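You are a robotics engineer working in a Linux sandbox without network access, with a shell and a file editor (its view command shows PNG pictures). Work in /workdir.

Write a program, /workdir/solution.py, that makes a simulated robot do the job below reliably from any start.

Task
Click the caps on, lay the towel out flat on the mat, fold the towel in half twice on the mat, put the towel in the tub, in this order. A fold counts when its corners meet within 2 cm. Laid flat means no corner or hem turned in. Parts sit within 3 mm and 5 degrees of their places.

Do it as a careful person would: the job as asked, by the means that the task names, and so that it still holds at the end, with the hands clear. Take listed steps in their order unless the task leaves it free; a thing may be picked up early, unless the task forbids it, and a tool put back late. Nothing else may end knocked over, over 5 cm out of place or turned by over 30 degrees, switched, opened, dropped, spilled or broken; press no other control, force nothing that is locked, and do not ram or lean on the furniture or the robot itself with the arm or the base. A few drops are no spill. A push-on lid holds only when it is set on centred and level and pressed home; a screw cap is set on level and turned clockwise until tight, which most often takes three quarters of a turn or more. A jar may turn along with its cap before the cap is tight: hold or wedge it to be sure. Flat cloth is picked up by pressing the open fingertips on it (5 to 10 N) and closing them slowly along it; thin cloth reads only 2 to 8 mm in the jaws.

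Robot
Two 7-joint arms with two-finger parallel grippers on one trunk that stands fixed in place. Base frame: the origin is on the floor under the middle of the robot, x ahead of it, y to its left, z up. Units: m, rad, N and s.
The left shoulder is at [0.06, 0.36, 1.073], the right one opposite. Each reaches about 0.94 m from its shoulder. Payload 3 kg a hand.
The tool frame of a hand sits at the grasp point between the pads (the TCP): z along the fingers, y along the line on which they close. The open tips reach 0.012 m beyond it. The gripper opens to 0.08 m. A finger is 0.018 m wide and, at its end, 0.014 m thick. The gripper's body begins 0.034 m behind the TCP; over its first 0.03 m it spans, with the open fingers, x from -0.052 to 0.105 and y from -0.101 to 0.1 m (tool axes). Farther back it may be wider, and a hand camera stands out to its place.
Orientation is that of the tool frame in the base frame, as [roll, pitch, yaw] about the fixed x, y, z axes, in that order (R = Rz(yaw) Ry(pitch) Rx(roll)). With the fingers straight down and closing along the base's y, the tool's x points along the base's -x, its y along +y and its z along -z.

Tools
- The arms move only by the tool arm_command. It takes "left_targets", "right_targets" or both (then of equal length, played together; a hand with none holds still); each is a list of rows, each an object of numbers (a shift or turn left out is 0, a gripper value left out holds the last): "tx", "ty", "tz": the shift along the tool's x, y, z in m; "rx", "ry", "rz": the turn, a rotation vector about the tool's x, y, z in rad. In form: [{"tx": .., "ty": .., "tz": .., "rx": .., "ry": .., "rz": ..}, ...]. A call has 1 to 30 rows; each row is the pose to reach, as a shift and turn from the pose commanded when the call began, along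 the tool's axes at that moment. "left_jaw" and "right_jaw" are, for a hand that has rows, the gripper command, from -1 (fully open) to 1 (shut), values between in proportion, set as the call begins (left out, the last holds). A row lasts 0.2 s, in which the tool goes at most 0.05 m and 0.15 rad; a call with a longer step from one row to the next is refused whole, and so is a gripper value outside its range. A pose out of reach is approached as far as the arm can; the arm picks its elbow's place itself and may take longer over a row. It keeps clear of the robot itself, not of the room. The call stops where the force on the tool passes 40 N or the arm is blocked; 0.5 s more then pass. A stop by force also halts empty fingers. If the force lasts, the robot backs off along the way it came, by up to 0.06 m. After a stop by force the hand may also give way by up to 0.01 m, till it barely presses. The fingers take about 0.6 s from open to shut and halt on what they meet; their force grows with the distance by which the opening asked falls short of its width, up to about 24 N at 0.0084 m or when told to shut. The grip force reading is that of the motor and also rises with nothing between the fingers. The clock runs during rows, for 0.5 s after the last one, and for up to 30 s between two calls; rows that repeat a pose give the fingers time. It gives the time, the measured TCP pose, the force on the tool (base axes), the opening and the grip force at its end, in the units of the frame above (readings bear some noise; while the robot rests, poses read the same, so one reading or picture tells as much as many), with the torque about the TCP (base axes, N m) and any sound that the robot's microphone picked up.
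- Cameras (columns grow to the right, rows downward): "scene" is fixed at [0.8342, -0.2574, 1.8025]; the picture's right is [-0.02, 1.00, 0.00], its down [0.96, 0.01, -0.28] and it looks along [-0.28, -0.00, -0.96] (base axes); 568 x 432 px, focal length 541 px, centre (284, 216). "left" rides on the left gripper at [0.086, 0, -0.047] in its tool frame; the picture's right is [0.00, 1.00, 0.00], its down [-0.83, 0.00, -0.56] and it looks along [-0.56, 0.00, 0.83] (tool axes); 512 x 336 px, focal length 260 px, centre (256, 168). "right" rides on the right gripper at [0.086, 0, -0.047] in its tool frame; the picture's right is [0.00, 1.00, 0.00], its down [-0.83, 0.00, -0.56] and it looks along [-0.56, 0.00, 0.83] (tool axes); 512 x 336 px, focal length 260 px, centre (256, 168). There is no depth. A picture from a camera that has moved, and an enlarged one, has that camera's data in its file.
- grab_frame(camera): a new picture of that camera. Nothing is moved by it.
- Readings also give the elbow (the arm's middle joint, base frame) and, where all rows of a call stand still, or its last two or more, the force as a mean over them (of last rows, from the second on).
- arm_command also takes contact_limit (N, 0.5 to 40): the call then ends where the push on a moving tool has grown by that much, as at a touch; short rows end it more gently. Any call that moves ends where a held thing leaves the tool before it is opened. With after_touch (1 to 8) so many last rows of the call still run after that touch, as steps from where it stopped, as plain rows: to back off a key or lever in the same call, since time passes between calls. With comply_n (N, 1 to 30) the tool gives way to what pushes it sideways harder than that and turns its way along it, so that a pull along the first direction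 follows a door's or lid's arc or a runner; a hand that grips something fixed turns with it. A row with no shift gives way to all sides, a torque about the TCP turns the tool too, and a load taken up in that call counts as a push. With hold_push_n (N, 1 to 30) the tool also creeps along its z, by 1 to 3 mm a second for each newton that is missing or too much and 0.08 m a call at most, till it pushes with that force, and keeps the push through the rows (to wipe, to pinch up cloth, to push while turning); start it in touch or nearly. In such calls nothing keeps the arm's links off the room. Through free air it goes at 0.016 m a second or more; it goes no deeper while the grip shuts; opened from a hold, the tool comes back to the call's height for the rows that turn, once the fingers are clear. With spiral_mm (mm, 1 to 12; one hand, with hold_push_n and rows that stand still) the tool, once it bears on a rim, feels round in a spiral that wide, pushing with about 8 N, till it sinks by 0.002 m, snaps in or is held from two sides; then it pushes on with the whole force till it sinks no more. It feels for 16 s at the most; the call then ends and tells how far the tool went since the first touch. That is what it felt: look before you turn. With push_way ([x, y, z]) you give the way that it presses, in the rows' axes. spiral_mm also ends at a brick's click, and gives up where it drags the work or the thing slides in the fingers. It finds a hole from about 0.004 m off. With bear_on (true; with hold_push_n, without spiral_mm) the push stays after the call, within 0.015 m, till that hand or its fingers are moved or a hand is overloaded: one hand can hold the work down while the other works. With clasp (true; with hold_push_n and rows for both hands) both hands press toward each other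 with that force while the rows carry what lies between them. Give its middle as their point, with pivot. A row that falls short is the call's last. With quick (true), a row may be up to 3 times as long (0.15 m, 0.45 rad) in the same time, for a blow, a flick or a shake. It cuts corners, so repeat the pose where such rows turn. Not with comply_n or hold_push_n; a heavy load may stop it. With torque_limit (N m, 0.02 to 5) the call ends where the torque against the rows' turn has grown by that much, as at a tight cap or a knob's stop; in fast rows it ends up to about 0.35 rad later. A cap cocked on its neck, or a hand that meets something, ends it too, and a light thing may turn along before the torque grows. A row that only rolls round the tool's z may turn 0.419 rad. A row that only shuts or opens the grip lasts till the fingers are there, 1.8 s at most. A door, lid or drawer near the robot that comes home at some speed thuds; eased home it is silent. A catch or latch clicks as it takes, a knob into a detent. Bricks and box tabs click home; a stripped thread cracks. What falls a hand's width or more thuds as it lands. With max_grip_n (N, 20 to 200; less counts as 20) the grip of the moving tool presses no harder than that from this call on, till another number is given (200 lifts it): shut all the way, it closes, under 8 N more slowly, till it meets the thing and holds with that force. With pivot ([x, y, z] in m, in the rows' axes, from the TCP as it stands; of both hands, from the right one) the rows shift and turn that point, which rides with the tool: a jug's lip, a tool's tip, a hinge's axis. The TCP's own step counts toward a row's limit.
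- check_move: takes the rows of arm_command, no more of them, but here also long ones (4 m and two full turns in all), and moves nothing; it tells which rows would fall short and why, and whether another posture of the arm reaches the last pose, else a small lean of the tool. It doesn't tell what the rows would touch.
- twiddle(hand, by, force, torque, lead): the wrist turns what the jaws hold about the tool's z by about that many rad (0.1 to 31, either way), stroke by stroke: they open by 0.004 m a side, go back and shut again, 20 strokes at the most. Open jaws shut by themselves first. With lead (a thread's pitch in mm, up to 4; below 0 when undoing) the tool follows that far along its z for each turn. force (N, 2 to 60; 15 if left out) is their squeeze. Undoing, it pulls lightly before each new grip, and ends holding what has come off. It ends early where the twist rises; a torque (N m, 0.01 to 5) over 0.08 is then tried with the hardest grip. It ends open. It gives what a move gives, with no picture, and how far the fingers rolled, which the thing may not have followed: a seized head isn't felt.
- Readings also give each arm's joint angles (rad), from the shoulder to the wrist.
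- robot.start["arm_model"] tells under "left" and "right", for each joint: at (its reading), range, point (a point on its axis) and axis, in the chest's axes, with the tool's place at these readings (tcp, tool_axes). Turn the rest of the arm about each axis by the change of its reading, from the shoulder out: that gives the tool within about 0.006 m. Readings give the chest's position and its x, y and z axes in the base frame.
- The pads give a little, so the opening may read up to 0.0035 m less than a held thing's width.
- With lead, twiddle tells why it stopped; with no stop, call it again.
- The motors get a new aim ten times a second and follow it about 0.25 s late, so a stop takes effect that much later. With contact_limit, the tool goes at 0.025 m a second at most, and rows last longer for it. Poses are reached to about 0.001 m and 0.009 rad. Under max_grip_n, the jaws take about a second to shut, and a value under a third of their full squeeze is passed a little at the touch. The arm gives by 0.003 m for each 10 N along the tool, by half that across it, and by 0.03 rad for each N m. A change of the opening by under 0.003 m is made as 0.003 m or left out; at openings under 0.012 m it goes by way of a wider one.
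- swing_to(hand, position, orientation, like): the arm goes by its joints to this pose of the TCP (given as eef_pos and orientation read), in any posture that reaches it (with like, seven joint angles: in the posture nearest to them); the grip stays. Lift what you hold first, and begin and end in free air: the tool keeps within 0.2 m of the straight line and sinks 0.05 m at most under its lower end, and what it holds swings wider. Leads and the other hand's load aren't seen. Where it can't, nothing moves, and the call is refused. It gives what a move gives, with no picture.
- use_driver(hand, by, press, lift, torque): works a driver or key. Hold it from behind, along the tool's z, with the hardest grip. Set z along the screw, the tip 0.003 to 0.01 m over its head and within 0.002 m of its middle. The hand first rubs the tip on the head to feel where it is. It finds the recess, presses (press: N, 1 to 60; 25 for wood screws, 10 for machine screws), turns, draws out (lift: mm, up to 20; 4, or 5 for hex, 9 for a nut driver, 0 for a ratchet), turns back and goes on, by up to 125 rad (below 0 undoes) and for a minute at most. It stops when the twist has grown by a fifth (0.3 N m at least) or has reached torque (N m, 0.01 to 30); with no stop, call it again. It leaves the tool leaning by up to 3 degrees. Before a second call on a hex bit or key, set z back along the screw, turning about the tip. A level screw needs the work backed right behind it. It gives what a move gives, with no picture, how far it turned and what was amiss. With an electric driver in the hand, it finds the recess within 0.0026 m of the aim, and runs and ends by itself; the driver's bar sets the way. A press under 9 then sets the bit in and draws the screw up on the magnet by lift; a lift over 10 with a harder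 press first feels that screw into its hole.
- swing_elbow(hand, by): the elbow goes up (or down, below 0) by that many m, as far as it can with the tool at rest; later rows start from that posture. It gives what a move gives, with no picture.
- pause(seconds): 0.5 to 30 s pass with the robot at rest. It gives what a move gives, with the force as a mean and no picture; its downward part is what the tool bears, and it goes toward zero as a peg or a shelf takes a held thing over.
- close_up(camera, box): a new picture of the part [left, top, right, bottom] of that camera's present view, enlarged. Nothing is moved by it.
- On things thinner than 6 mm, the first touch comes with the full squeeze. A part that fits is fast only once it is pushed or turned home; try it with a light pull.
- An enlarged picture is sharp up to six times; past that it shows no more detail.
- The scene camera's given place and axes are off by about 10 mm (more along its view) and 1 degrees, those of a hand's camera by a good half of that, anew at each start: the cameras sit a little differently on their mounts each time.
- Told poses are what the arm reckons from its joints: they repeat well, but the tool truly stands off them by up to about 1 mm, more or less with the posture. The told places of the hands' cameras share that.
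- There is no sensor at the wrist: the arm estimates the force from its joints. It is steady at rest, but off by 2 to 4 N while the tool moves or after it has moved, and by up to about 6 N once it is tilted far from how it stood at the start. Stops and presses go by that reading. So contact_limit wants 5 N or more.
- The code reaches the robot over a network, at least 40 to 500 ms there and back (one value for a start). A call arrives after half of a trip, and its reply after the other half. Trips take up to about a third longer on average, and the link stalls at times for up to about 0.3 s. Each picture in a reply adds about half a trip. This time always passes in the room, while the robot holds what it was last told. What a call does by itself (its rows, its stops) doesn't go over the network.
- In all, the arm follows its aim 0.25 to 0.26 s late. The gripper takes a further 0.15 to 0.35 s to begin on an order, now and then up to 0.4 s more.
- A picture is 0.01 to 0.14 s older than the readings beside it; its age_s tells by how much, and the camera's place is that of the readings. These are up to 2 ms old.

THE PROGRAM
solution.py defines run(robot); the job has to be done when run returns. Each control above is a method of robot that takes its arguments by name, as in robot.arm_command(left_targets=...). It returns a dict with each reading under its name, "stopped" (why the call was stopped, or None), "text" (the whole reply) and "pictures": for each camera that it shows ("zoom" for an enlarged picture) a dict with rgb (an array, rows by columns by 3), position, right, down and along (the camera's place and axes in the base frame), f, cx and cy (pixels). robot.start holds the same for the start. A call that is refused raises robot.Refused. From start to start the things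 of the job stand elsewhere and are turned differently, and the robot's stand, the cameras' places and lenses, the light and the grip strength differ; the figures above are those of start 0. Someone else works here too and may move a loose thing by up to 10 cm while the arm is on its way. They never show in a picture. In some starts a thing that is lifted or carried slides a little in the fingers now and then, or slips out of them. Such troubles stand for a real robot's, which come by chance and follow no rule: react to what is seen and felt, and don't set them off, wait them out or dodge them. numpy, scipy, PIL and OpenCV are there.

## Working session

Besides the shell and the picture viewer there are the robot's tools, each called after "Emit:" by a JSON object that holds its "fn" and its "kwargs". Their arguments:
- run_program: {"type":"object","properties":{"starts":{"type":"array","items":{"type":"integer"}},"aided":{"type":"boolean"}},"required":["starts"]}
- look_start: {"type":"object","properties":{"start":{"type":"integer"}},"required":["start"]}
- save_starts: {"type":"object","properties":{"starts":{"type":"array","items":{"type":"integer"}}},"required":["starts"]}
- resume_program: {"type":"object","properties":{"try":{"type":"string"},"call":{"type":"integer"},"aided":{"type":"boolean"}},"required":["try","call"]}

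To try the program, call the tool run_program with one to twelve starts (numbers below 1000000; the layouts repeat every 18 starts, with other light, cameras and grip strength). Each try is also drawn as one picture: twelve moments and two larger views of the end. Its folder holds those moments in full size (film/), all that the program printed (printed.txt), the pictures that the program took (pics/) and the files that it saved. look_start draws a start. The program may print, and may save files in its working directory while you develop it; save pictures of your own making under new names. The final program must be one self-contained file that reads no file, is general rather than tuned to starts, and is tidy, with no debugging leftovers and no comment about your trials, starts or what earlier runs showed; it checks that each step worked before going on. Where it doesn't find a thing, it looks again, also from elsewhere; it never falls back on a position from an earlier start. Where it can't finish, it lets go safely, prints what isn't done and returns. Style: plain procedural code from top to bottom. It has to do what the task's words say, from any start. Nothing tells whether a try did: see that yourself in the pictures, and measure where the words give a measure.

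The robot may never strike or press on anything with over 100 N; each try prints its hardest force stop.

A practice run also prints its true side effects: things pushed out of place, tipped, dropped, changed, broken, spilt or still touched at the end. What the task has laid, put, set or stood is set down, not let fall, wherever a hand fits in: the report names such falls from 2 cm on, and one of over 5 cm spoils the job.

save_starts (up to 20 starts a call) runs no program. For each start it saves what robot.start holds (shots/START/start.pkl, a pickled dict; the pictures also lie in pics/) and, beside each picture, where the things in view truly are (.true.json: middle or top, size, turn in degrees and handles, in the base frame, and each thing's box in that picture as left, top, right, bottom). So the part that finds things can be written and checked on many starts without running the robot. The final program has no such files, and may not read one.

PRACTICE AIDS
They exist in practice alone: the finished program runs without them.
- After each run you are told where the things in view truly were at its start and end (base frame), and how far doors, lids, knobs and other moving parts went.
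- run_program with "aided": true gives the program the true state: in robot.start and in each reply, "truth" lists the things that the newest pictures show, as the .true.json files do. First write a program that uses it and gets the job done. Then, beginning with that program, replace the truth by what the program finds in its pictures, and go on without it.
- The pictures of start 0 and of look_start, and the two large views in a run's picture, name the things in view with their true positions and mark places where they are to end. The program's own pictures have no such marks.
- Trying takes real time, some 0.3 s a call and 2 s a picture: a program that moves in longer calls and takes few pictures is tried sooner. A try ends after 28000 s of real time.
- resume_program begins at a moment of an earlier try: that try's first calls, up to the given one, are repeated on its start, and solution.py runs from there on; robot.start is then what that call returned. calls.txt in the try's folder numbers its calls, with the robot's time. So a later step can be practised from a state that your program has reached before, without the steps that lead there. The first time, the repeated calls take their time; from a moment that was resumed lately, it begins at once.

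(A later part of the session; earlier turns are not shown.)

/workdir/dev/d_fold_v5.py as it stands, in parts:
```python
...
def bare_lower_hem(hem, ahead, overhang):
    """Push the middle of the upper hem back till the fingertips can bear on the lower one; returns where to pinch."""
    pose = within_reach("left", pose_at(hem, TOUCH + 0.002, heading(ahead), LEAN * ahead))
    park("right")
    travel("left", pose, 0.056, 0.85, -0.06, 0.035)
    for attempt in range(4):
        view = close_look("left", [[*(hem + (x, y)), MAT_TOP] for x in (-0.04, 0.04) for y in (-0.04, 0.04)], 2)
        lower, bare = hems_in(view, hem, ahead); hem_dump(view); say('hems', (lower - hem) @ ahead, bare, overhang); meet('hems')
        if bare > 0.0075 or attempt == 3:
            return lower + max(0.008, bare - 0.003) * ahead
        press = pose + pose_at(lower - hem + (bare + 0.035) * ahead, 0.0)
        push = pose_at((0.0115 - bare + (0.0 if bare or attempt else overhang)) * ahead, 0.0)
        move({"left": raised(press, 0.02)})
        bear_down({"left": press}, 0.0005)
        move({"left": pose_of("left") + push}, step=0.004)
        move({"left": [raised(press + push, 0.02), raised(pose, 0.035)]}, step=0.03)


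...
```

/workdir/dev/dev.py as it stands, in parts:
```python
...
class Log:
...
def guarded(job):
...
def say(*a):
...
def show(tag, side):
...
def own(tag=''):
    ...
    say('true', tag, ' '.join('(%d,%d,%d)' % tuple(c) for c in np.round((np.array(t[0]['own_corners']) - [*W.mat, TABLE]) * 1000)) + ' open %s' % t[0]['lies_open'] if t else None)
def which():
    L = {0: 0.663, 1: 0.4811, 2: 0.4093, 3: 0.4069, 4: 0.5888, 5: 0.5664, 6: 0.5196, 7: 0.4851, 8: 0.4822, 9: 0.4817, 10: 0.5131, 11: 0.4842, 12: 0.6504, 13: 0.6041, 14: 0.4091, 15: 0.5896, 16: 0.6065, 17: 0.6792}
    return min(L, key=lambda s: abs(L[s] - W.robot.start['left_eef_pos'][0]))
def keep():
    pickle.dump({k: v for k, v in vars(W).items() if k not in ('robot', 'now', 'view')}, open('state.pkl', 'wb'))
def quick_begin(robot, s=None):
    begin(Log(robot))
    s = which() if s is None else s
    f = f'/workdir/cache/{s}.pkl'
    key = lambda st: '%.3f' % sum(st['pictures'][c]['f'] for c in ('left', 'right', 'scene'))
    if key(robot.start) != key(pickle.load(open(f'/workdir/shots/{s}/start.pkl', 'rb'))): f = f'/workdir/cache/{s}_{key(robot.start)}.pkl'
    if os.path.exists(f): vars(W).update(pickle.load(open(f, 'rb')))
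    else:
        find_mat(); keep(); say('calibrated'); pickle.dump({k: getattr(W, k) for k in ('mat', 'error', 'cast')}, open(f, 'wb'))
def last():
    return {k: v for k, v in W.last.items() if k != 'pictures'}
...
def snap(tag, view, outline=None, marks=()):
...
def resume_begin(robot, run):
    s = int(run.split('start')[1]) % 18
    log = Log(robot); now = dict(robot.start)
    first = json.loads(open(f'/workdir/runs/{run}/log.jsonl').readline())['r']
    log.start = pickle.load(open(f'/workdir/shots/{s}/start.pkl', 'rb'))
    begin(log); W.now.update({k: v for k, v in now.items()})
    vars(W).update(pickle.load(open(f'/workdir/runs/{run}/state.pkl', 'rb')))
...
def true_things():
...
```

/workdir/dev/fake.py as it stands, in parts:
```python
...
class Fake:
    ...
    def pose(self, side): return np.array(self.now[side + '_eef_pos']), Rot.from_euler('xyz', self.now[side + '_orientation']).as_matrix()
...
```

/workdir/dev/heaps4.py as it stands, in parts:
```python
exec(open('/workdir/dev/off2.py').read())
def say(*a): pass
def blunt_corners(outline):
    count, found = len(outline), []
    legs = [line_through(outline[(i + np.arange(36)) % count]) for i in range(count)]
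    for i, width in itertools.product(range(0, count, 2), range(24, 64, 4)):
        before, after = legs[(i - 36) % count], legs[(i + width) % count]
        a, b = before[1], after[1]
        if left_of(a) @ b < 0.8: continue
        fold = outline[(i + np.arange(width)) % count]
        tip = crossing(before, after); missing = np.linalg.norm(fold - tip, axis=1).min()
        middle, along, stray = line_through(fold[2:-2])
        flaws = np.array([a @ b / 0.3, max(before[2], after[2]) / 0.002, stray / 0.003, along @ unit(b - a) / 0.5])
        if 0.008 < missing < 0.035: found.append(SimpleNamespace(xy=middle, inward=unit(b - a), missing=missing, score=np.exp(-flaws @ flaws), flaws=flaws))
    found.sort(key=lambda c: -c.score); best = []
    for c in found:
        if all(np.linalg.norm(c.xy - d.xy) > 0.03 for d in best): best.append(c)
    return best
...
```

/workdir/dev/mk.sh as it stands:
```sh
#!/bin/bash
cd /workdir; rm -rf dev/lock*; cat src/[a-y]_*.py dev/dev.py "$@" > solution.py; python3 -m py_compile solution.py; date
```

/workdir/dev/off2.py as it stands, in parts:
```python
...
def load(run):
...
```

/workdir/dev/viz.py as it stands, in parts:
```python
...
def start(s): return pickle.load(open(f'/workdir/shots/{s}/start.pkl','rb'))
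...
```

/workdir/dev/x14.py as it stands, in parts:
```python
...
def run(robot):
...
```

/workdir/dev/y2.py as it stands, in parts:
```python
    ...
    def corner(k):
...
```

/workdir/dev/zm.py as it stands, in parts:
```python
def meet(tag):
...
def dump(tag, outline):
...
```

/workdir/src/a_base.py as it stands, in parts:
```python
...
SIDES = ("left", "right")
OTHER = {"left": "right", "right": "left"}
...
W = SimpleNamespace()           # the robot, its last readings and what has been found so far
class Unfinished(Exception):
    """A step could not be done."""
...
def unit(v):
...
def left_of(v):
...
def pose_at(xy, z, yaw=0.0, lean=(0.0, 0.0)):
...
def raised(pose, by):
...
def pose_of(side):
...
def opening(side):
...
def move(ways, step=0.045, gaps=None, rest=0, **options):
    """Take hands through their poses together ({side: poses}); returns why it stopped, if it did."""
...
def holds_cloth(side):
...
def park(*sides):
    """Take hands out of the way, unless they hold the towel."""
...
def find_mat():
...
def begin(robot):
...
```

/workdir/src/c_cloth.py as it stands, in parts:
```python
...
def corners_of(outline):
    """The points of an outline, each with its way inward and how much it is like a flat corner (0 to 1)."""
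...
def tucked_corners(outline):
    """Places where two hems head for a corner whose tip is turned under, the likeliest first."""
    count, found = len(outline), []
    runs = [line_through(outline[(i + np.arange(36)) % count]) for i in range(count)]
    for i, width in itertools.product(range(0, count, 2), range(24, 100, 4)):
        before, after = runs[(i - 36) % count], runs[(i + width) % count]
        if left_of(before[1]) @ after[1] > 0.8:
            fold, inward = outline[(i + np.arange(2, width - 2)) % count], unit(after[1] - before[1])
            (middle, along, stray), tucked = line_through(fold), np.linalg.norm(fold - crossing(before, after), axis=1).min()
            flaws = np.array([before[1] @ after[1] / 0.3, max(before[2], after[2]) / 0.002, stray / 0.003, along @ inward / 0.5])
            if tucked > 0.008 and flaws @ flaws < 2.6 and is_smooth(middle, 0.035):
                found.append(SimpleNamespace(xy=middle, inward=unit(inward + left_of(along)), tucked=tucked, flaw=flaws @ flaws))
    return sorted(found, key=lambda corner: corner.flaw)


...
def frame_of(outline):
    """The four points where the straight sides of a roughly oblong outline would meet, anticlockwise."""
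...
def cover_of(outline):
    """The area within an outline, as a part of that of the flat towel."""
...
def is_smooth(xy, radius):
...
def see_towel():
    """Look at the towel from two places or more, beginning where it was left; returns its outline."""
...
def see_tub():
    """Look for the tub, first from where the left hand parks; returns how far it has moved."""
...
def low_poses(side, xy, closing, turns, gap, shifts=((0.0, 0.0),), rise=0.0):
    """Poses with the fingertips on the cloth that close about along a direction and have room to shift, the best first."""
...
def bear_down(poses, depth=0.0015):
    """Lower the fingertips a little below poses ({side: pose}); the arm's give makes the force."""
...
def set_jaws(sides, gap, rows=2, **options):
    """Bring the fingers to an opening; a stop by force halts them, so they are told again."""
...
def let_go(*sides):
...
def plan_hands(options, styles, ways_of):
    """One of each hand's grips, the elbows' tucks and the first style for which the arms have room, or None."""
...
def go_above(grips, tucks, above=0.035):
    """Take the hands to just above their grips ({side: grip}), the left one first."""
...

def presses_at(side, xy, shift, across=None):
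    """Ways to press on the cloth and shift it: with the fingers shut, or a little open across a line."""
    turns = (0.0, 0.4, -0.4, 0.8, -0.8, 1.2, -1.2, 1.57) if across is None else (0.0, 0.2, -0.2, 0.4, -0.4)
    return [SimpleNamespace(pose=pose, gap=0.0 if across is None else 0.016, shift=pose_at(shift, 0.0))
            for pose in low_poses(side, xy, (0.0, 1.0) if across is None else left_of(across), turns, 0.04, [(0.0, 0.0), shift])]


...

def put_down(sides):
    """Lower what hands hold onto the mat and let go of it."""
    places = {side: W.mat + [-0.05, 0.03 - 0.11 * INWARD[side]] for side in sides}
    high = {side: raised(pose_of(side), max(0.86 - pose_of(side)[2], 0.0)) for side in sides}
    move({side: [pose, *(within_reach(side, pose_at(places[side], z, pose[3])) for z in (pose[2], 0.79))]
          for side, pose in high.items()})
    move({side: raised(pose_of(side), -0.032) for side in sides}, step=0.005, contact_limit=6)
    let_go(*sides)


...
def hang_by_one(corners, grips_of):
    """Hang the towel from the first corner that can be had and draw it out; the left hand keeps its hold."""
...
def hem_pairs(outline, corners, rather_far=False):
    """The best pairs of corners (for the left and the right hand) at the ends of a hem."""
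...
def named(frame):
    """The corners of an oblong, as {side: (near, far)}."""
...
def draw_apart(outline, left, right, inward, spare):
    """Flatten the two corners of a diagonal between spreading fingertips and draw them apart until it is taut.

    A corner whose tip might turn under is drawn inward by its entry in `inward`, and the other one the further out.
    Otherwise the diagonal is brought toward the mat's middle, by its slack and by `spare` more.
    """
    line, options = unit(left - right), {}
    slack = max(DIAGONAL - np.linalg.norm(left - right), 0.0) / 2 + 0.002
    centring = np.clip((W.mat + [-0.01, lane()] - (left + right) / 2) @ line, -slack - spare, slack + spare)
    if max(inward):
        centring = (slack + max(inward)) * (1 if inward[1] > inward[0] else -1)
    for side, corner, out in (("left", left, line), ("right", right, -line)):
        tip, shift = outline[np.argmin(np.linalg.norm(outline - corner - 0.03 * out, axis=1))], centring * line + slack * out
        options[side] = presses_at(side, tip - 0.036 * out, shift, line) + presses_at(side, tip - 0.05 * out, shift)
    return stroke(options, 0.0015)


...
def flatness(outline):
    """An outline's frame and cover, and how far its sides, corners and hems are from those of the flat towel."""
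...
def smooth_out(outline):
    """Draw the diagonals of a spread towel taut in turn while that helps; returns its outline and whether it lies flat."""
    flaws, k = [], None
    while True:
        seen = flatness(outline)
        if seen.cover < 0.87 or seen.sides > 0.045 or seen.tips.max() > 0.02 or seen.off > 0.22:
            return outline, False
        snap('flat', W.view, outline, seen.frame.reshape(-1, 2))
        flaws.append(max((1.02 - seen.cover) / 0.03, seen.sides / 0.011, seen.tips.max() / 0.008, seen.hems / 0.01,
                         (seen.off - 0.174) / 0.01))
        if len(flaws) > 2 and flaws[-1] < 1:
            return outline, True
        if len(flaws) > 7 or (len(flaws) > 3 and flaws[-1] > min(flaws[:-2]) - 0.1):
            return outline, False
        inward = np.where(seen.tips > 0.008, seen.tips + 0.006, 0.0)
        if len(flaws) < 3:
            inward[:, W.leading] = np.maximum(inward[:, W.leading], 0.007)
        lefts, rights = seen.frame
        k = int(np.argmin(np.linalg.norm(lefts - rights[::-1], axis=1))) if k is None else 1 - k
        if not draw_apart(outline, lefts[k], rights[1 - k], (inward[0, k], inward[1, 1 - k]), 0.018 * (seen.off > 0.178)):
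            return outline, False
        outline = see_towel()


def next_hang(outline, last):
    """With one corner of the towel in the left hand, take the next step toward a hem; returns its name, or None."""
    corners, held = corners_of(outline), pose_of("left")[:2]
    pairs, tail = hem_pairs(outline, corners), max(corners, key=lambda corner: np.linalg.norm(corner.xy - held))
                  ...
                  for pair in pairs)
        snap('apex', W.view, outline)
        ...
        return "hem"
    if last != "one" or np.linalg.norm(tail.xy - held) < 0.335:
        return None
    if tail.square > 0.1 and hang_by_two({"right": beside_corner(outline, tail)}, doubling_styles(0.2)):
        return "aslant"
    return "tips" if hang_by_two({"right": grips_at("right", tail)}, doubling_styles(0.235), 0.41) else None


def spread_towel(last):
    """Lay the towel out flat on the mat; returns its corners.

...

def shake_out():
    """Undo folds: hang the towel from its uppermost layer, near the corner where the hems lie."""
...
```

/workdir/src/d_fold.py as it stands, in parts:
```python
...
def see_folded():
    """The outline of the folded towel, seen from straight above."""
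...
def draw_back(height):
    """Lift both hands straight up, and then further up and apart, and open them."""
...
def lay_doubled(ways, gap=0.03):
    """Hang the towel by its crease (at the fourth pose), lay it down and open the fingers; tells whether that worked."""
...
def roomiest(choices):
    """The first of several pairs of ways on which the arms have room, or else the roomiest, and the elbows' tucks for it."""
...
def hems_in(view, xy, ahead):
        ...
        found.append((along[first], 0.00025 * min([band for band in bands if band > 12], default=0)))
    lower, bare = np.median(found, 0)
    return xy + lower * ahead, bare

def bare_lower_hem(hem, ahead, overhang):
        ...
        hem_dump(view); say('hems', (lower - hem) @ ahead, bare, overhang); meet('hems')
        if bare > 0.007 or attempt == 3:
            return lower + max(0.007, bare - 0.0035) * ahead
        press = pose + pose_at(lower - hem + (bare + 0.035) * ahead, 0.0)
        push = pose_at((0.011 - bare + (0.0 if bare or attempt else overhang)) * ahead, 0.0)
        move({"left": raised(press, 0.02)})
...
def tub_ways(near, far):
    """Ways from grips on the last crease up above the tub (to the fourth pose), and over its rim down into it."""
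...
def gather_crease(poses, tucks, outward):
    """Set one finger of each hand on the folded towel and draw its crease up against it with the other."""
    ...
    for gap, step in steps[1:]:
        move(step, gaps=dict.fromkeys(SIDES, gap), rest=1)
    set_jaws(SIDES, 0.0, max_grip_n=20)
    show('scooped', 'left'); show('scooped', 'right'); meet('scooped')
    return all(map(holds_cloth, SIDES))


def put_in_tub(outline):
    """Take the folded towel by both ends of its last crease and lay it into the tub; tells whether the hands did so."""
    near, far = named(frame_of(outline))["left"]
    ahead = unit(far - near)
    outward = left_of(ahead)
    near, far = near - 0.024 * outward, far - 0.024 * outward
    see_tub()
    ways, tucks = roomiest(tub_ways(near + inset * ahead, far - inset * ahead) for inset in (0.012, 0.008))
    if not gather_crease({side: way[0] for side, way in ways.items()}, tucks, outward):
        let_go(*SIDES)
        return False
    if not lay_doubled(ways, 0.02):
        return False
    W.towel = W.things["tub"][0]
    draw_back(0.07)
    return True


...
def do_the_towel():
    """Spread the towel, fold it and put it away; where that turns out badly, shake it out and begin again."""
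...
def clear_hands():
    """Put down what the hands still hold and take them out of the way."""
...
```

View /workdir/pics/m.png

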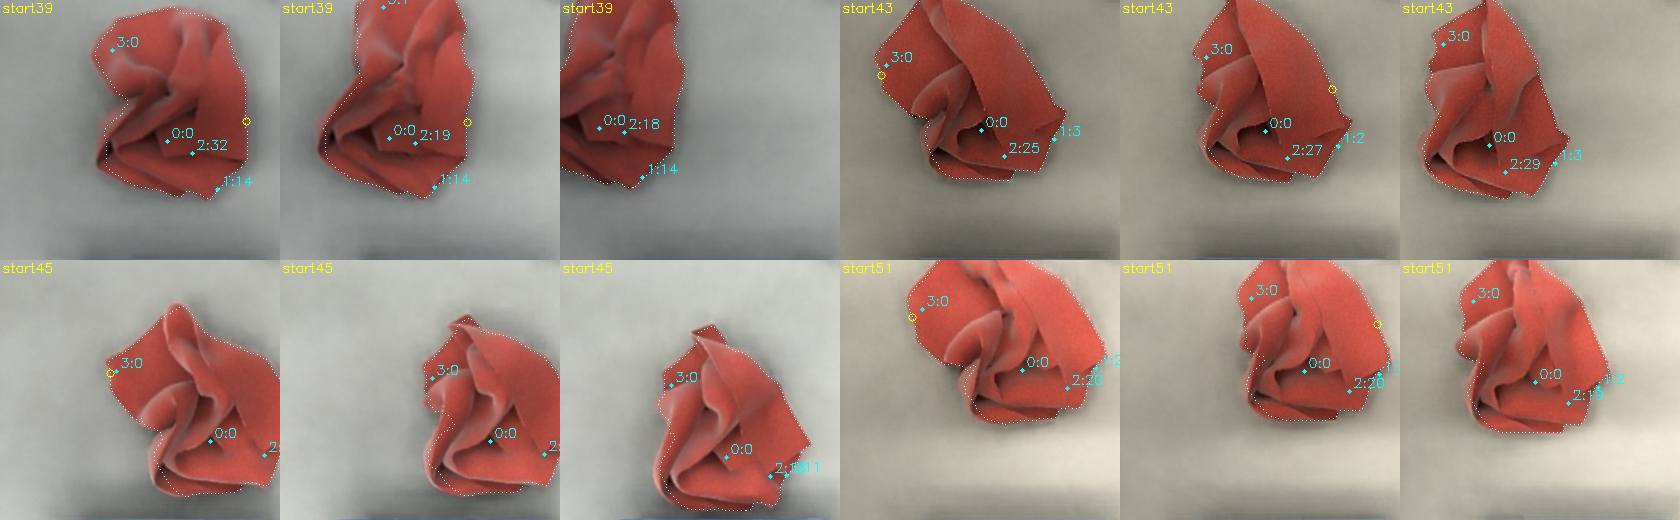

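```bash
cd /workdir && rm -f cache/*_*.pkl.bak; ls cache; python3 - <<'E'
s = open('dev/dev.py').read()
a = s.index('def which():'); b = s.index('def keep():')
s = s[:a] + '''def start_key(st): return '%.3f' % sum(st['pictures'][c]['f'] for c in ('left', 'right', 'scene'))
def number():
    return json.load(open('/workdir/cache/keys.json'))[start_key(W.robot.start)]
def which(): return number() % 18
''' + s[b:]
a = s.index('def quick_begin('); b = s.index('def last():')
s = s[:a] + '''def quick_begin(robot):
    begin(Log(robot))
    f = f'/workdir/cache/{number()}.pkl'
    if os.path.exists(f): vars(W).update(pickle.load(open(f, 'rb')))
    else:
        find_mat(); keep(); say('calibrated'); pickle.dump({k: getattr(W, k) for k in ('mat', 'error', 'cast')}, open(f, 'wb'))
''' + s[b:]
s = s.replace("s = int(run.split('start')[1]) % 18\n    log = Log", "s = int(run.split('start')[1])\n    log = Log")
open('dev/dev.py', 'w').write(s)
s = open('dev/off2.py').read().replace("s = int(run.split('start')[1]) % 18", "s = int(run.split('start')[1])")
open('dev/off2.py', 'w').write(s)
open('dev/keys.py', 'w').write('''import glob, pickle, json, os, shutil
K = {}
for d in glob.glob('/workdir/shots/*/start.pkl'):
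    st = pickle.load(open(d, 'rb')); n = int(d.split('/')[-2])
    k = '%.3f' % sum(st['pictures'][c]['f'] for c in ('left', 'right', 'scene')); K[k] = n
    for f in glob.glob(f'/workdir/cache/*_{k}.pkl'): shutil.move(f, f'/workdir/cache/{n}.pkl')
json.dump(K, open('/workdir/cache/keys.json', 'w')); print(sorted(K.values()))
''')
E
```

```text
0.pkl
1.pkl
10.pkl
11.pkl
12.pkl
12_1051.500.pkl
13.pkl
13_1113.100.pkl
15.pkl
16.pkl
17.pkl
1_1088.300.pkl
2.pkl
3.pkl
3_979.400.pkl
4.pkl
5.pkl
6.pkl
6_951.300.pkl
7.pkl
7_1058.400.pkl
7_1069.500.pkl
8.pkl
9.pkl
```

Emit:
{"fn": "save_starts", "kwargs": {"starts": [45,51,18,20,22,23,24,26,28,29,30,31,32,34,35]}}

```text
shots/45: start.pkl, pics/000_scene.true.json, pics/000_right.true.json, pics/000_left.true.json
shots/51: start.pkl, pics/000_scene.true.json, pics/000_right.true.json, pics/000_left.true.json
shots/18: start.pkl, pics/000_scene.true.json, pics/000_right.true.json, pics/000_left.true.json
shots/20: start.pkl, pics/000_scene.true.json, pics/000_right.true.json, pics/000_left.true.json
shots/22: start.pkl, pics/000_scene.true.json, pics/000_right.true.json, pics/000_left.true.json
shots/23: start.pkl, pics/000_scene.true.json, pics/000_right.true.json, pics/000_left.true.json
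shots/24: start.pkl, pics/000_scene.true.json, pics/000_right.true.json, pics/000_left.true.json
shots/26: start.pkl, pics/000_scene.true.json, pics/000_right.true.json, pics/000_left.true.json
shots/28: start.pkl, pics/000_scene.true.json, pics/000_right.true.json, pics/000_left.true.json
shots/29: start.pkl, pics/000_scene.true.json, pics/000_right.true.json, pics/000_left.true.json
shots/30: start.pkl, pics/000_scene.true.json, pics/000_right.true.json, pics/000_left.true.json
shots/31: start.pkl, pics/000_scene.true.json, pics/000_right.true.json, pics/000_left.true.json
shots/32: start.pkl, pics/000_scene.true.json, pics/000_right.true.json, pics/000_left.true.json
shots/34: start.pkl, pics/000_scene.true.json, pics/000_right.true.json, pics/000_left.true.json
shots/35: start.pkl, pics/000_scene.true.json, pics/000_right.true.json, pics/000_left.true.json
```

```bash
cd /workdir && python3 dev/keys.py; for s in 1 2 4 5 10 12 13 17; do echo == $s; awk '/FLAT/{f=1} f{print} /FAILED|DONE/{if(f) exit}' runs/080_start$s/notes.txt | grep "hems\|ridge\|STRIP\|FOLD\|scooped\|PACKET\|TUB\|ODD\|offset" | sed 's/^\[\([0-9]*\) [0-9]*s\]//; s/  */ /g; s/\b0\.\([0-9]\)/.\1/g; s/\(hems MAX[0-9]*\).*/\1/; s/\(scooped MAX[0-9]*\).*/\1/; s/ len [0-9.]*//' | cut -c1-75 | tr '\n' ';'; echo; done
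```

```text
[0, 1, 2, 3, 4, 6, 7, 8, 10, 11, 12, 13, 14, 18, 20, 21, 22, 24, 27, 29, 30, 31, 33, 34, 35, 39, 43, 45]
== 1
 offset l 3.0; offset r 2.6; ODD row 2 (right hand): the force on the tool passed its limit at 40 ; ridge 2.5 l z3.9 F2.2 gap2.5 ; ridge 2.5 r z3.8 F4.4 gap2.3 ; STRIP .1525 .296 .9517; FOLD1 MAX298 -153,-148,2 -148,-146,2 -149,149,2 -152,150,3; hems -.00275 0 0; hems MAX298; hems -.0025 .009 0; hems MAX295; offset2 -.0 -.6; ridge 2.0 l z5.3 F7.8 gap4.0 ; ridge 2.0 r z5.2 F7.2 gap2.2 ; PACKET .148 .15 .9563; FOLD2 MAX12 -150,-33,6 -153,-34,4 -152,-29,3 -151,-22,2; scooped l z5.3 F9.0 gap5.6 ; scooped r z5.8 F4.6 gap4.1 ; scooped MAX14; TUB .1543 .1555 .9287 .08717; TUB MAX28 -151,251,12 -158,247,5 -164,254,5 -168,273,6;
== 2
 offset l -.8; offset r -2.9; ridge 2.5 l z3.5 F6.5 gap2.5 ; ridge 2.5 r z2.9 F6.4 gap2.5 ; STRIP .1534 .299 .9565; FOLD1 MAX298 -147,-114,17 -148,-120,10 -150,178,2 -151,177,13; hems -.001 0 0; hems MAX298; hems -.001 .0055 0; hems MAX298; hems -.00075 .00675 0; hems MAX298; hems -.00075 .00725 0; hems MAX297; offset2 -1.4 -3.6; ridge 2.0 l z5.0 F6.1 gap3.8 ; ridge 2.0 r z5.0 F7.6 gap2.1 ; PACKET .1511 .1533 .9337; FOLD2 MAX21 -146,-26,22 -153,-31,19 -150,-29,5 -150,-20,2; scooped l z7.3 F9.8 gap6.8 ; scooped r z7.1 F6.5 gap4.6 ; scooped MAX20; TUB .1506 .1546 .9446 .08888; TUB MAX20 -157,264,25 -162,256,21 -163,257,9 -162,265,5;
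== 4
 offset l 3.0; offset r 2.2; ODD row 3 (right hand): the force on the tool passed its limit at 40 ; ridge 2.5 l z3.2 F2.2 gap0.0 ; ridge 2.5 r z3.8 F2.3 gap2.3 ; ridge 3.5 l z3.1 F6.6 gap2.5 ; STRIP .1537 .2981 .9386; FOLD1 MAX293 -101,-118,26 -91,-110,2 -101,174,2 -103,175,3; hems -.00225 0 0; hems MAX293; hems -.002 .00925 0; hems MAX290; offset2 -3.6 -5.8; ridge 2.0 l z4.9 F3.5 gap3.8 ; ridge 2.0 r z5.2 F7.7 gap2.0 ; PACKET .148 .152 .9487; FOLD2 MAX17 -101,-33,13 -103,-34,3 -100,-31,2 -100,-19,2; scooped l z5.5 F3.7 gap4.7 ; scooped r z5.7 F7.4 gap4.3 ; scooped MAX20; TUB .1514 .1563 .9349 .09416; TUB MAX22 -153,244,14 -153,245,5 -157,249,5 -157,264,5;
== 5
 offset l .5; offset r -1.1; ODD row 2 (right hand): the force on the tool passed its limit at 40 ; ridge 2.5 l z3.7 F-1.0 gap2.5 ; ridge 2.5 r z3.2 F3.2 gap2.5 ; STRIP .1527 .2962 .951; FOLD1 MAX298 -150,-143,2 -148,-149,2 -150,148,2 -151,149,4; hems -.0025 0 0; hems MAX298; hems -.00275 .00925 0; hems MAX297; offset2 -1.7 -.9; ridge 2.0 l z5.1 F3.9 gap4.5 ; ridge 2.0 r z4.5 F4.5 gap2.0 ; PACKET .1489 .1535 .9422; FOLD2 MAX12 -147,-33,6 -155,-34,4 -148,-30,3 -145,-27,2; scooped l z5.3 F6.5 gap5.3 ; scooped r z7.0 F4.6 gap3.4 ; scooped MAX9; TUB .1565 .1585 .9151 .08886; TUB MAX19 -166,263,5 -156,248,5 -158,255,5 -156,267,5;
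== 10
 offset l .7; offset r -.1; ridge 2.5 l z3.8 F2.7 gap2.5 ; ridge 2.5 r z3.3 F8.1 gap2.5 ; STRIP .1522 .2969 .9555; FOLD1 MAX296 -147,-127,14 -148,-130,2 -143,166,2 -150,166,2; hems -.00325 0 0; hems MAX296; hems -.00325 .01175 0; hems MAX296; offset2 -.8 -.8; ridge 2.0 l z5.3 F3.8 gap4.0 ; ridge 2.0 r z5.1 F7.0 gap3.2 ; PACKET .151 .151 .9498; FOLD2 MAX19 -145,-24,20 -151,-31,3 -149,-31,2 -152,-19,2; scooped l z6.1 F4.3 gap4.7 ; scooped r z5.6 F6.2 gap5.8 ; scooped MAX21; TUB .1508 .1531 .929 .08523; TUB MAX20 -157,248,17 -155,249,6 -161,253,5 -160,264,5;
== 12
 offset l -.0; offset r -1.0; ridge 2.5 l z3.6 F5.6 gap2.5 ; ridge 2.5 r z2.7 F6.2 gap2.5 ; STRIP .151 .297 .9529; FOLD1 MAX294 -150,-131,10 -148,-131,2 -150,159,2 -151,163,3; hems -.0025 0 0; hems MAX294; hems -.002 .007 0; hems MAX290; hems -.002 .007 0; hems MAX290; hems -.0025 .007 0; hems MAX290; offset2 .6 .8; ridge 2.0 l z5.3 F4.5 gap2.2 ; ridge 2.0 r z5.0 F7.2 gap2.2 ; ridge 3.0 l z5.2 F6.5 gap3.2 ; PACKET .1607 .1719 .8416; FOLD2 MAX53 -148,-29,13 -142,-50,2 -155,-18,2 -162,0,5;
== 13
 offset l 1.8; offset r 5.8; ridge 2.5 l z3.5 F6.6 gap2.4 ; ridge 2.5 r z2.9 F6.7 gap2.4 ; STRIP .165 .304 .8898; FOLD1 MAX306 -164,-143,4 -129,-153,2 -152,142,2 -151,153,3;
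== 17
 offset l 1.0; offset r .3; ridge 2.5 l z3.4 F4.5 gap2.5 ; ridge 2.5 r z2.4 F7.7 gap2.5 ; STRIP .1518 .2986 .9628; FOLD1 MAX299 -153,-144,5 -150,-149,2 -151,148,2 -153,150,3; hems -.00225 0 0; hems MAX299; hems -.00275 .0085 0; hems MAX297; offset2 -1.3 -.9; ridge 2.0 l z5.1 F4.9 gap5.0 ; ridge 2.0 r z4.8 F4.4 gap3.2 ; PACKET .1506 .1524 .9497; FOLD2 MAX10 -147,-31,11 -149,-35,3 -148,-30,2 -150,-26,2; ODD row 2 (left hand): the held thing left the tool; the commanded p ; scooped l z7.1 F2.9 gap11.5 ; scooped r z7.6 F4.7 gap5.0 ; scooped MAX9; TUB .1581 .17 .8794 .1018; TUB MAX66 -166,259,10 -100,269,5 -111,277,5 -161,250,7;
```

```bash
cd /workdir && ls -l --time-style=+%H:%M cache | awk '{print $6, $7}' | tr '\n' ' '; python3 - <<'E'
import pickle
for n in (3,21,39,9,27,45):
    st = pickle.load(open(f'shots/{n}/start.pkl','rb')); print(n, [st['pictures'][c]['f'] for c in ('left','right','scene')], st['left_eef_pos'], st['pictures']['scene']['position'])
E
```

```text
  14:00 0.pkl 13:29 1.pkl 13:29 10.pkl 14:08 11.pkl 20:38 12.pkl 13:29 13.pkl 13:29 15.pkl 04:57 16.pkl 16:41 17.pkl 14:00 2.pkl 04:57 21.pkl 04:57 23.pkl 04:58 27.pkl 20:38 3.pkl 04:57 33.pkl 04:58 39.pkl 16:41 4.pkl 04:58 43.pkl 04:58 45.pkl 20:38 5.pkl 14:08 6.pkl 20:38 7.pkl 16:41 8.pkl 14:00 9.pkl 05:07 keys.json 3 [259.8, 259.8, 571.9] [0.4069, 0.0539, 1.0479] [ 0.6272 -0.1405  1.8047]
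21 [259.8, 259.8, 568.7] [0.48, 0.0745, 1.0057] [0.5406 0.2489 2.1141]
39 [259.8, 259.8, 459.8] [0.4075, 0.0485, 1.0726] [0.691  0.0516 1.7749]
9 [259.8, 259.8, 593.5] [0.4817, 0.0533, 1.0233] [ 0.578  -0.0032  2.1574]
27 [259.8, 259.8, 538.8] [0.4848, -0.0131, 1.024] [ 0.7806 -0.2866  1.7575]
45 [259.8, 259.8, 431.7] [0.5271, 0.019, 1.0301] [0.5984 0.0948 1.7724]
```

```bash
cd /workdir && rm cache/16.pkl cache/23.pkl && python3 - <<'E'
s = open('dev/dev.py').read()
s = s.replace("""return '%.3f' % sum(st['pictures'][c]['f'] for c in ('left', 'right', 'scene'))""", """return '%.1f %.3f %.3f %.3f' % (st['pictures']['scene']['f'], *st['pictures']['scene']['position'])""")
open('dev/dev.py', 'w').write(s)
open('dev/keys.py', 'w').write('''import glob, pickle, json
K = {}
for d in glob.glob('/workdir/shots/*/start.pkl'):
    st = pickle.load(open(d, 'rb')); n = int(d.split('/')[-2])
    K['%.1f %.3f %.3f %.3f' % (st['pictures']['scene']['f'], *st['pictures']['scene']['position'])] = n
json.dump(K, open('/workdir/cache/keys.json', 'w')); print(sorted(K.values()))
''')
E
python3 dev/keys.py; ls runs/080_start12 | tr '\n' ' '; python3 dev/mont.py 4 430 runs/080_start12/s*_hem.jpg runs/080_start1/s*_hem.jpg runs/080_start17/s*_hem.jpg
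```

```text
[0, 1, 2, 3, 4, 5, 6, 7, 8, 9, 10, 11, 12, 13, 14, 15, 16, 17, 18, 19, 20, 21, 22, 23, 24, 25, 26, 27, 28, 29, 30, 31, 32, 33, 34, 35, 37, 39, 43, 45, 51]
FOLD212.pkl calls.txt film film.png hem10.pkl hem11.pkl hem8.pkl hem9.pkl log.jsonl notes.txt pics printed.txt s01_one.jpg s02_two.jpg s03_two.jpg s04_flat.jpg s05_flat.jpg s06_flat.jpg s07_strip.jpg s08_hem.jpg s09_hem.jpg s10_hem.jpg s11_hem.jpg s12_packet.jpg s13_one.jpg s14_one.jpg s15_two.jpg s16_apex.jpg s17_two.jpg s18_two.jpg s19_two.jpg solution.py state.pkl strip7.pkl 
```

View /workdir/pics/m.png

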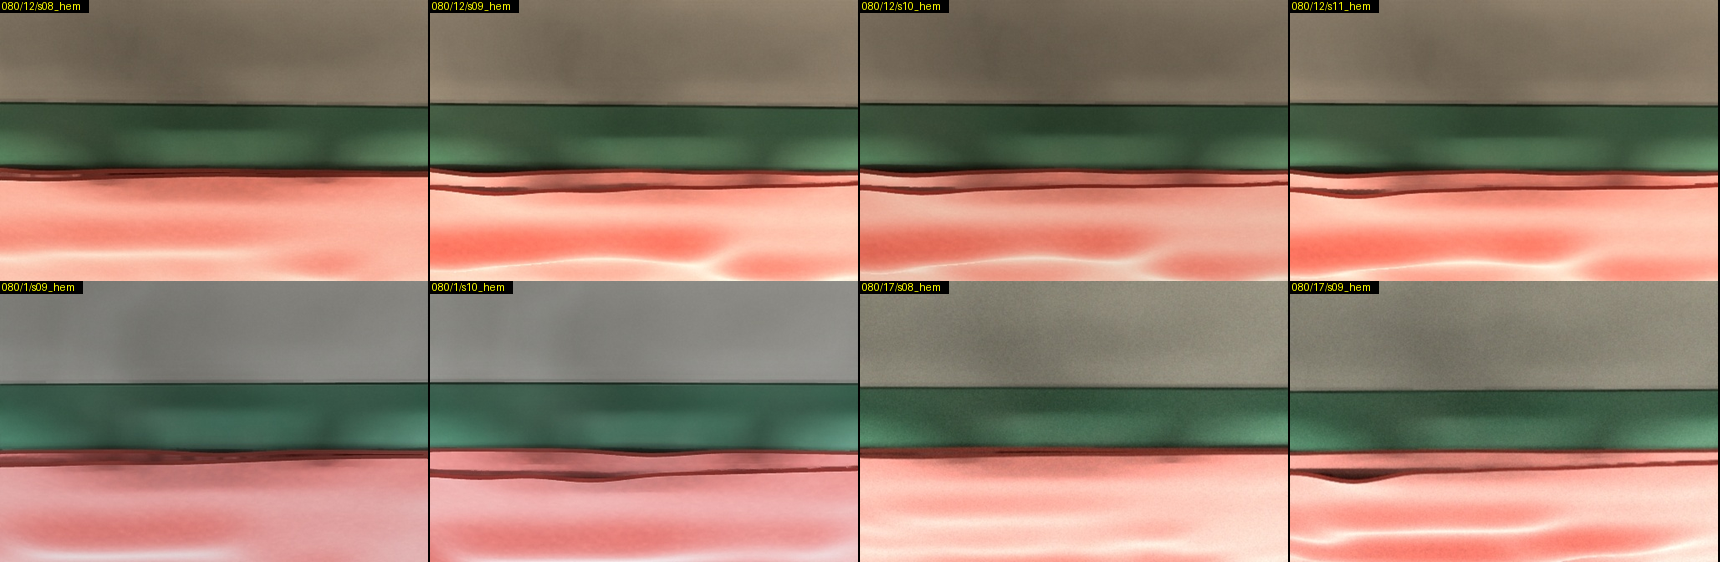

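```bash
cd /workdir && cp src/c_cloth.py dev/c_cloth_v12.py && cp src/d_fold.py dev/d_fold_v8.py && python3 - <<'E'
s = open('src/c_cloth.py').read()
def rep(a, b, n=1):
    global s
    assert s.count(a) >= 1, a
    s = s.replace(a, b)
rep("range(24, 100, 4)", "range(24, 64, 4)")
a = s.index('def presses_at('); b = s.index('def put_down(')
s = s[:a] + '''def presses_at(side, xy, shift):
    """Ways to press on the cloth with the fingers shut and to shift it."""
    poses = low_poses(side, xy, left_of(shift), (0.0, 0.4, -0.4, 0.8, -0.8, 1.2, -1.2, 1.57), 0.0, [(0.0, 0.0), shift])
    return [SimpleNamespace(pose=pose, gap=0.0, shift=pose_at(shift, 0.0)) for pose in poses]


def spreads_at(side, xy, shift, out):
    """Ways to spread a corner between the fingertips, shift it, and spread it again further out."""
    poses = low_poses(side, xy, left_of(out), (0.0, 0.2, -0.2, 0.4, -0.4), 0.04, [(0.0, 0.0), shift, shift + out])
    return [SimpleNamespace(pose=pose, gap=0.016, shift=pose_at(shift, 0.0), out=pose_at(out, 0.0)) for pose in poses]


def stroke(options, depth):
    """Press or spread the cloth with hands ({side: ways to do it}) and shift it; tells whether they could."""
    plan = plan_hands(options, [None], lambda grips, _: {side: [grip.pose, grip.pose + grip.shift] for side, grip in grips.items()})
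    if plan is None:
        say('NO STROKE', [len(o) for o in options.values()])
        return False
    grips, tucks, _ = plan
    spreading = {side: grip for side, grip in grips.items() if grip.gap}
    go_above(grips, tucks)
    bear_down({side: grip.pose for side, grip in grips.items()}, depth)
    if spreading:
        set_jaws(spreading, 0.04, max_grip_n=20)
    move({side: pose_of(side) + grip.shift for side, grip in grips.items()}, step=0.004)
    say('stroke', *['%s y%.1f l%.1f g%d s%d F%s' % (side[0], g.pose[3], np.linalg.norm(g.pose[4:]), 1000 * g.gap, 1000 * np.linalg.norm(g.shift), np.round(W.now[side + '_contact_force'])) for side, g in grips.items()])
    if spreading:
        tips = {side: grip.pose + grip.shift + grip.out for side, grip in spreading.items()}
        move({side: raised(pose_of(side), 0.025) for side in spreading})
        move({side: raised(pose, 0.025) for side, pose in tips.items()}, gaps=dict.fromkeys(tips, 0.014), rest=2)
        bear_down(tips, depth)
        set_jaws(tips, 0.036)
    move({side: raised(pose_of(side), 0.05) for side in grips})
    return True


def unroll(corner, sides):
    """Press on the cloth just beyond a tip that is turned under and draw it inward; tells whether a hand could."""
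    xy, shift = corner.xy + (corner.tucked + 0.012) * corner.inward, (2 * corner.tucked + 0.008) * corner.inward
    snap('unroll', W.view, None, [corner.xy, xy]); say('unroll', corner.tucked)
    for side in sides:
        park(OTHER[side])
        if stroke({side: presses_at(side, xy, shift)}, 0.0015):
            return True
    return False


''' + s[b:]
rep("options[side] = presses_at(side, tip - 0.036 * out, shift, line) + presses_at(side, tip - 0.05 * out, shift)",
    "options[side] = spreads_at(side, tip - 0.036 * out, shift, 0.018 * out) + presses_at(side, tip - 0.05 * out, shift)")
rep('''    flaws, k = [], None
    while True:
        seen = flatness(outline)
        if seen.cover < 0.87 or seen.sides > 0.045 or seen.tips.max() > 0.02 or seen.off > 0.22:
            return outline, False
''', '''    flaws, k, unrolled = [], None, 0
    while True:
        seen = flatness(outline)
        if seen.cover < 0.8 or seen.sides > 0.045 or seen.tips.max() > 0.08 or seen.off > 0.22:
            return outline, False
        if seen.tips.max() > 0.02:
            tip = seen.frame.reshape(4, 2)[seen.tips.argmax()]
            xy = outline[np.linalg.norm(outline - tip, axis=1).argmin()]
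            if unrolled == 3 or not unroll(SimpleNamespace(xy=xy, inward=unit(xy - tip), tucked=seen.tips.max()),
                                           SIDES if tip[1] > W.mat[1] else SIDES[::-1]):
                return outline, False
            outline, unrolled = see_towel(), unrolled + 1
            continue
''')
rep("inward = np.where(seen.tips > 0.008, seen.tips + 0.006, 0.0)", "inward = np.where(seen.tips > 0.008, 2 * seen.tips, 0.0)")
rep('''    if last != "one" or np.linalg.norm(tail.xy - held) < 0.335:
        return None
''', '''    if last != "one" or np.linalg.norm(tail.xy - held) < 0.335:
        return None
    tucked = [corner for corner in tucked_corners(outline) if np.linalg.norm(corner.xy - tail.xy) < 0.04]
    if tail.square < 0.1 and tucked and unroll(tucked[0], ["right"]):
        return "one"
''')
a = s.index('def spread_towel('); b = s.index('def shake_out(')
s = s[:a] + '''def likely_corners(outline, last):
    """The outline and its points, first those that are likeliest to be corners of the towel itself.

    That is the far end of a towel drawn out by one hand. In a heap it is a square corner without wrinkles,
    which may have to be unrolled first.
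    """
    corners = corners_of(outline)
    if last == "one":
        return sorted(corners, key=lambda corner: -np.sqrt(corner.square) - 20 * np.linalg.norm(corner.xy - W.head))
    if not any(corner.square > 0.3 and is_smooth(corner.xy, 0.04) for corner in corners):
        for tucked in tucked_corners(outline)[:1]:
            if unroll(tucked, SIDES):
                outline = see_towel(); snap('heap', W.view, outline)
                return sorted(corners_of(outline), key=lambda corner: 0.03 * abs(corner.angle - 1.57)
                              + np.linalg.norm(corner.xy - tucked.xy - 0.01 * tucked.inward))
    return sorted(corners, key=lambda corner: 0.2 * abs(corner.angle - 1.57) - np.sqrt(corner.square)
                  - 0.5 * is_smooth(corner.xy, 0.04) - 4 * np.linalg.norm(corner.xy - W.towel))


def spread_towel(last):
    """Lay the towel out flat on the mat; returns its corners.

    Hung by one corner and drawn out, it ends in the opposite one. Hung from there too and laid down doubled, it shows
    a third corner, and so it can be hung by a hem. `last` names the way in which it was last hung.
    """
    strays = holds = hems = widest = 0
    while W.now["t"] < W.deadline:
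        outline = see_towel()
        if holds_cloth("left"):
            step, holds = next_hang(outline, last) if holds < 5 else None, holds + 1
            if step is None:
                snap('letgo', W.view, outline)
                let_go("left")
            last, strays = step or last, strays + (step is None)
            say('did', step)
            continue
        outline, flat = smooth_out(outline)
        if flat:
            own('FLAT')
            return named(frame_of(outline))
        cover = cover_of(outline)
        holds, hems, widest = 0, hems + (1 if cover > widest + 0.03 else 2), max(widest, cover)
        pairs = hem_pairs(outline, corners_of(outline), last == "hem" and cover < 0.88 and not W.leading)
        if cover > 0.55 and hems < 7 and any(map(hang_by_hem, pairs)):
            last = "hem"
        else:
            hang_by_one(likely_corners(outline, last), top_grips if strays % 3 == 2 else grips_at)
            last, hems, widest = "one", 0, 0
        say('did', last)
    raise Unfinished("the towel could not be laid out flat")


''' + s[b:]
rep('"""The outline and its points, first those that', '"""The points of the outline, first those that')
open('src/c_cloth.py', 'w').write(s)

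s = open('src/d_fold.py').read()
rep('''    lower, bare = np.median(found, 0)
    return xy + lower * ahead, bare''', '''    lower, bare = np.transpose(found)
    return xy + np.median(lower) * ahead, np.percentile(bare, 25)''')
rep("if bare > 0.007 or attempt == 3:", "if bare > 0.0075 or attempt == 3:")
rep("push = pose_at((0.011 - bare + (0.0 if bare or attempt else overhang)) * ahead, 0.0)",
    "push = pose_at((max(0.013 - bare, 0.008) + (0.0 if bare or attempt else overhang)) * ahead, 0.0)")
rep('''        move(step, gaps=dict.fromkeys(SIDES, gap), rest=1)
''', '''        if move(step, gaps=dict.fromkeys(SIDES, gap), rest=1):
            move(step, gaps=dict.fromkeys(SIDES, gap), rest=1)
''')
rep('''    return all(map(holds_cloth, SIDES))


def put_in_tub(outline):
    """Take the folded towel by both ends of its last crease and lay it into the tub; tells whether the hands did so."""
    near, far = named(frame_of(outline))["left"]
    ahead = unit(far - near)
    outward = left_of(ahead)
    near, far = near - 0.024 * outward, far - 0.024 * outward
    see_tub()
    ways, tucks = roomiest(tub_ways(near + inset * ahead, far - inset * ahead) for inset in (0.012, 0.008))
    if not gather_crease({side: way[0] for side, way in ways.items()}, tucks, outward):
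        let_go(*SIDES)
        return False
    if not lay_doubled(ways, 0.02):
        return False
    W.towel = W.things["tub"][0]
    draw_back(0.07)
    return True
''', '''    if opening("left") > 0.008 or opening("right") > 0.008:
        set_jaws(SIDES, 0.0, 3)
        show('again', 'left'); show('again', 'right')
    return all(0.0028 < opening(side) < 0.009 for side in SIDES)


def put_in_tub(outline):
    """Take the folded towel by both ends of its last crease and lay it into the tub; tells whether the hands did so."""
    for _ in range(3):
        near, far = named(frame_of(outline))["left"]
        ahead = unit(far - near)
        outward = left_of(ahead)
        near, far = near - 0.024 * outward, far - 0.024 * outward
        see_tub()
        ways, tucks = roomiest(tub_ways(near + inset * ahead, far - (inset - 0.006) * ahead) for inset in (0.015, 0.011))
        if gather_crease({side: way[0] for side, way in ways.items()}, tucks, outward):
            if not lay_doubled(ways, 0.02):
                return False
            W.towel = W.things["tub"][0]
            draw_back(0.07)
            return True
        set_jaws(SIDES, 0.03)
        draw_back(0.04)
        outline = see_folded()
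        snap('regrip', W.view, outline); meet('REGRIP')
    return False
''')
open('src/d_fold.py', 'w').write(s)
E
cat > dev/w4.py <<'E'
def job():
    do_the_towel(); say('DONE'); clear_hands(); meet('END')
def shake_out():
    raise Unfinished('no second round')
def params(v):
    W.v = v; W.deadline = 1e9; W.cap = 540; W.backs = [(0.028,), (0.028, 0.0), (0.028,), ()][v % 4]
def run(robot):
    quick_begin(robot); true_things(); params(0)
    guarded(job)
E
bash dev/mk.sh dev/zm.py dev/w4.py; cat dev/dry.py | head -50
```

```text
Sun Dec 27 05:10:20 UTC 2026
import os, sys, shutil, time
sys.path.insert(0, '/workdir/dev'); from fake import *
shutil.rmtree('/tmp/dry', ignore_errors=True); os.makedirs('/tmp/dry'); os.chdir('/tmp/dry')
exec(open('/workdir/solution.py').read())
s = int(sys.argv[1]); R = Fake(globals(), s); quick_begin(R, s); true_things(); params(int(sys.argv[2])); W.towel = W.head = W.mat.copy(); W.deadline = 1e9
t0 = time.time()
see_tub()
R.poly = box(-0.16, 0.133, -0.147, 0.147); ends = spread_towel(None)
old = lay_doubled; N = [0]
def lay_doubled(ways, *a):
    ok = old(ways, *a); N[0] += 1; c = (ways['left'][-1][:2] + ways['right'][-1][:2]) / 2 - W.mat
    R.poly = (box(-0.12, 0.03, -0.147, 0.147) if N[0] == 1 else box(-0.075, 0.075, -0.14, 0.005)) + c; return ok
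print(fold_and_stow(ends)); shake_out()
R.poly = box(-0.16, 0.11, -0.147, 0.147); o = see_towel()
for far in (False, True):
    pairs = hem_pairs(o, corners_of(o), far); print([(p.far, round(p.merit, 2)) for p in pairs]); hang_by_hem(pairs[0])
R.poly = np.array([[-0.14, -0.05], [0.0, -0.02], [0.12, 0.27], [-0.11, 0.1]]); o = see_towel(); hang_by_one([max(corners_of(o), key=lambda c: c.xy.sum())], grips_at)
print(next_hang(see_towel(), 'one'))
R.poly = np.array([[-0.07, 0.08], [0.14, -0.12], [0.14, 0.28]]); print(next_hang(see_towel(), 'tips')); print(next_hang(see_towel(), 'bared'))
put_down(['left']); clear_hands()
print(open('notes.txt').read(), time.time() - t0)
```

```bash
cd /workdir && sed -i 's/quick_begin(R, s)/quick_begin(R)/; s/print(fold_and_stow(ends)); shake_out()/print(fold_and_stow(ends))/' dev/dry.py && cat >> dev/dry.py <<'E'
R.poly = np.array([[-0.16, -0.147], [0.09, -0.147], [0.133, -0.104], [0.133, 0.147], [-0.16, 0.147]]); print(smooth_out(see_towel())[1])
R.poly = np.array([[0.05, 0.25], [0.2, 0.25], [0.2, 0.37], [0.17, 0.4], [0.05, 0.4]]); print(len(likely_corners(see_towel(), None)))
print(open('notes.txt').read()[-900:])
E
python3 dev/dry.py 5 0 2>&1 | cut -c1-130 | grep -v "true\|unseen" | tail -42; rm -rf dev/lock*
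```

```text
[142 212s] TUB 0.142 0.148 0.9899 0.07998
[155 232s] pair (10,10) ((-0.7835,0.7879),0,<x=(0.165,-0.155) y=0 lean=0 turned=T back=1 length=0.265 slack=0.01>)
[163 243s] pinch X [-1.  2.] 0 lean0.0 l z2.0 F0.0 gap3.5 
[171 253s] pinch X [-1. -2.] 0 lean0.0 r z2.0 F0.0 gap3.5 
[174 258s] hang 0.298
[178 267s] pair (10,10) ((-2.365,-0.783),0,<x=(-0.19,0.13) y=0 lean=0 turned=T back=1 length=0.265 slack=0.01>)
[188 281s] pinch X [1. 1.] 0 lean0.0 l z2.0 F0.0 gap3.5 
[196 290s] pinch X [-1. -0.] 0 lean0.0 r z2.0 F0.0 gap3.5 
[199 295s] hang 0.298
[220 329s] pinch X [0. 1.] 0 lean0.0 l z2.0 F0.0 gap3.5 
[226 342s] tail 0.5003 0.0193 0.3874 0
[226 342s] pair (20,1) ((0.7694,-1.9),0,<x=(-0.12,0.11) y=0.07 lean=0 turned=F back=0 length=0.235 slack=0>)
[234 354s] pinch X [ 0. -1.] 0 lean0.0 r z2.0 F0.0 gap3.5 
[236 357s] hang 0.483
[244 369s] tail 0.4273 4.063e-06 0.4924 1
[249 378s] stroke r y-0.0 l0.0 g0 s65 F[0. 0. 0.]
[254 385s] tail 0.4293 9.726e-06 0.4888 1
[254 385s] pair (1,10) ((-1.571,-0.005406),0,<x=(0.165,-0.155) y=0 lean=0 turned=T back=1 length=0.265 slack=0.01>)
[262 396s] pinch X [ 0. -0.] 0 lean0.0 r z2.0 F0.0 gap3.5 
[265 402s] hang 0.298
 17.615450143814087
False
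5
.5 
[236 357s] hang 0.483
[244 369s] tail 0.4273 4.063e-06 0.4924 1
[249 378s] stroke r y-0.0 l0.0 g0 s65 F[0. 0. 0.]
[254 385s] tail 0.4293 9.726e-06 0.4888 1
[254 385s] pair (1,10) ((-1.571,-0.005406),0,<x=(0.165,-0.155) y=0 lean=0 turned=T back=1 length=0.265 slack=0.01>)
[262 396s] pinch X [ 0. -0.] 0 lean0.0 r z2.0 F0.0 gap3.5 
[265 402s] hang 0.298
[283 433s] SEEN 0.996 [292. 292. 290. 290.] [ 0.  0.  0. 29.] bow 20.0 off 159
[283 433s] unroll 0.02886
[288 443s] stroke r y-0.7 l0.0 g0 s65 F[0. 0. 0.]
[296 453s] SEEN 0.999 [292. 291. 291. 291.] [ 0.  1.  1. 30.] bow 20.6 off 159
[296 453s] unroll 0.0295
[301 463s] stroke r y-0.8 l0.0 g0 s67 F[0. 0. 0.]
[312 477s] SEEN 0.996 [292. 291. 290. 291.] [ 0.  0.  1. 30.] bow 20.9 off 159
[312 477s] unroll 0.02973
[317 487s] stroke r y-0.8 l0.0 g0 s67 F[0. 0. 0.]
[328 501s] SEEN 0.996 [292. 291. 290. 291.] [ 0.  0.  1. 30.] bow 20.9 off 159
```

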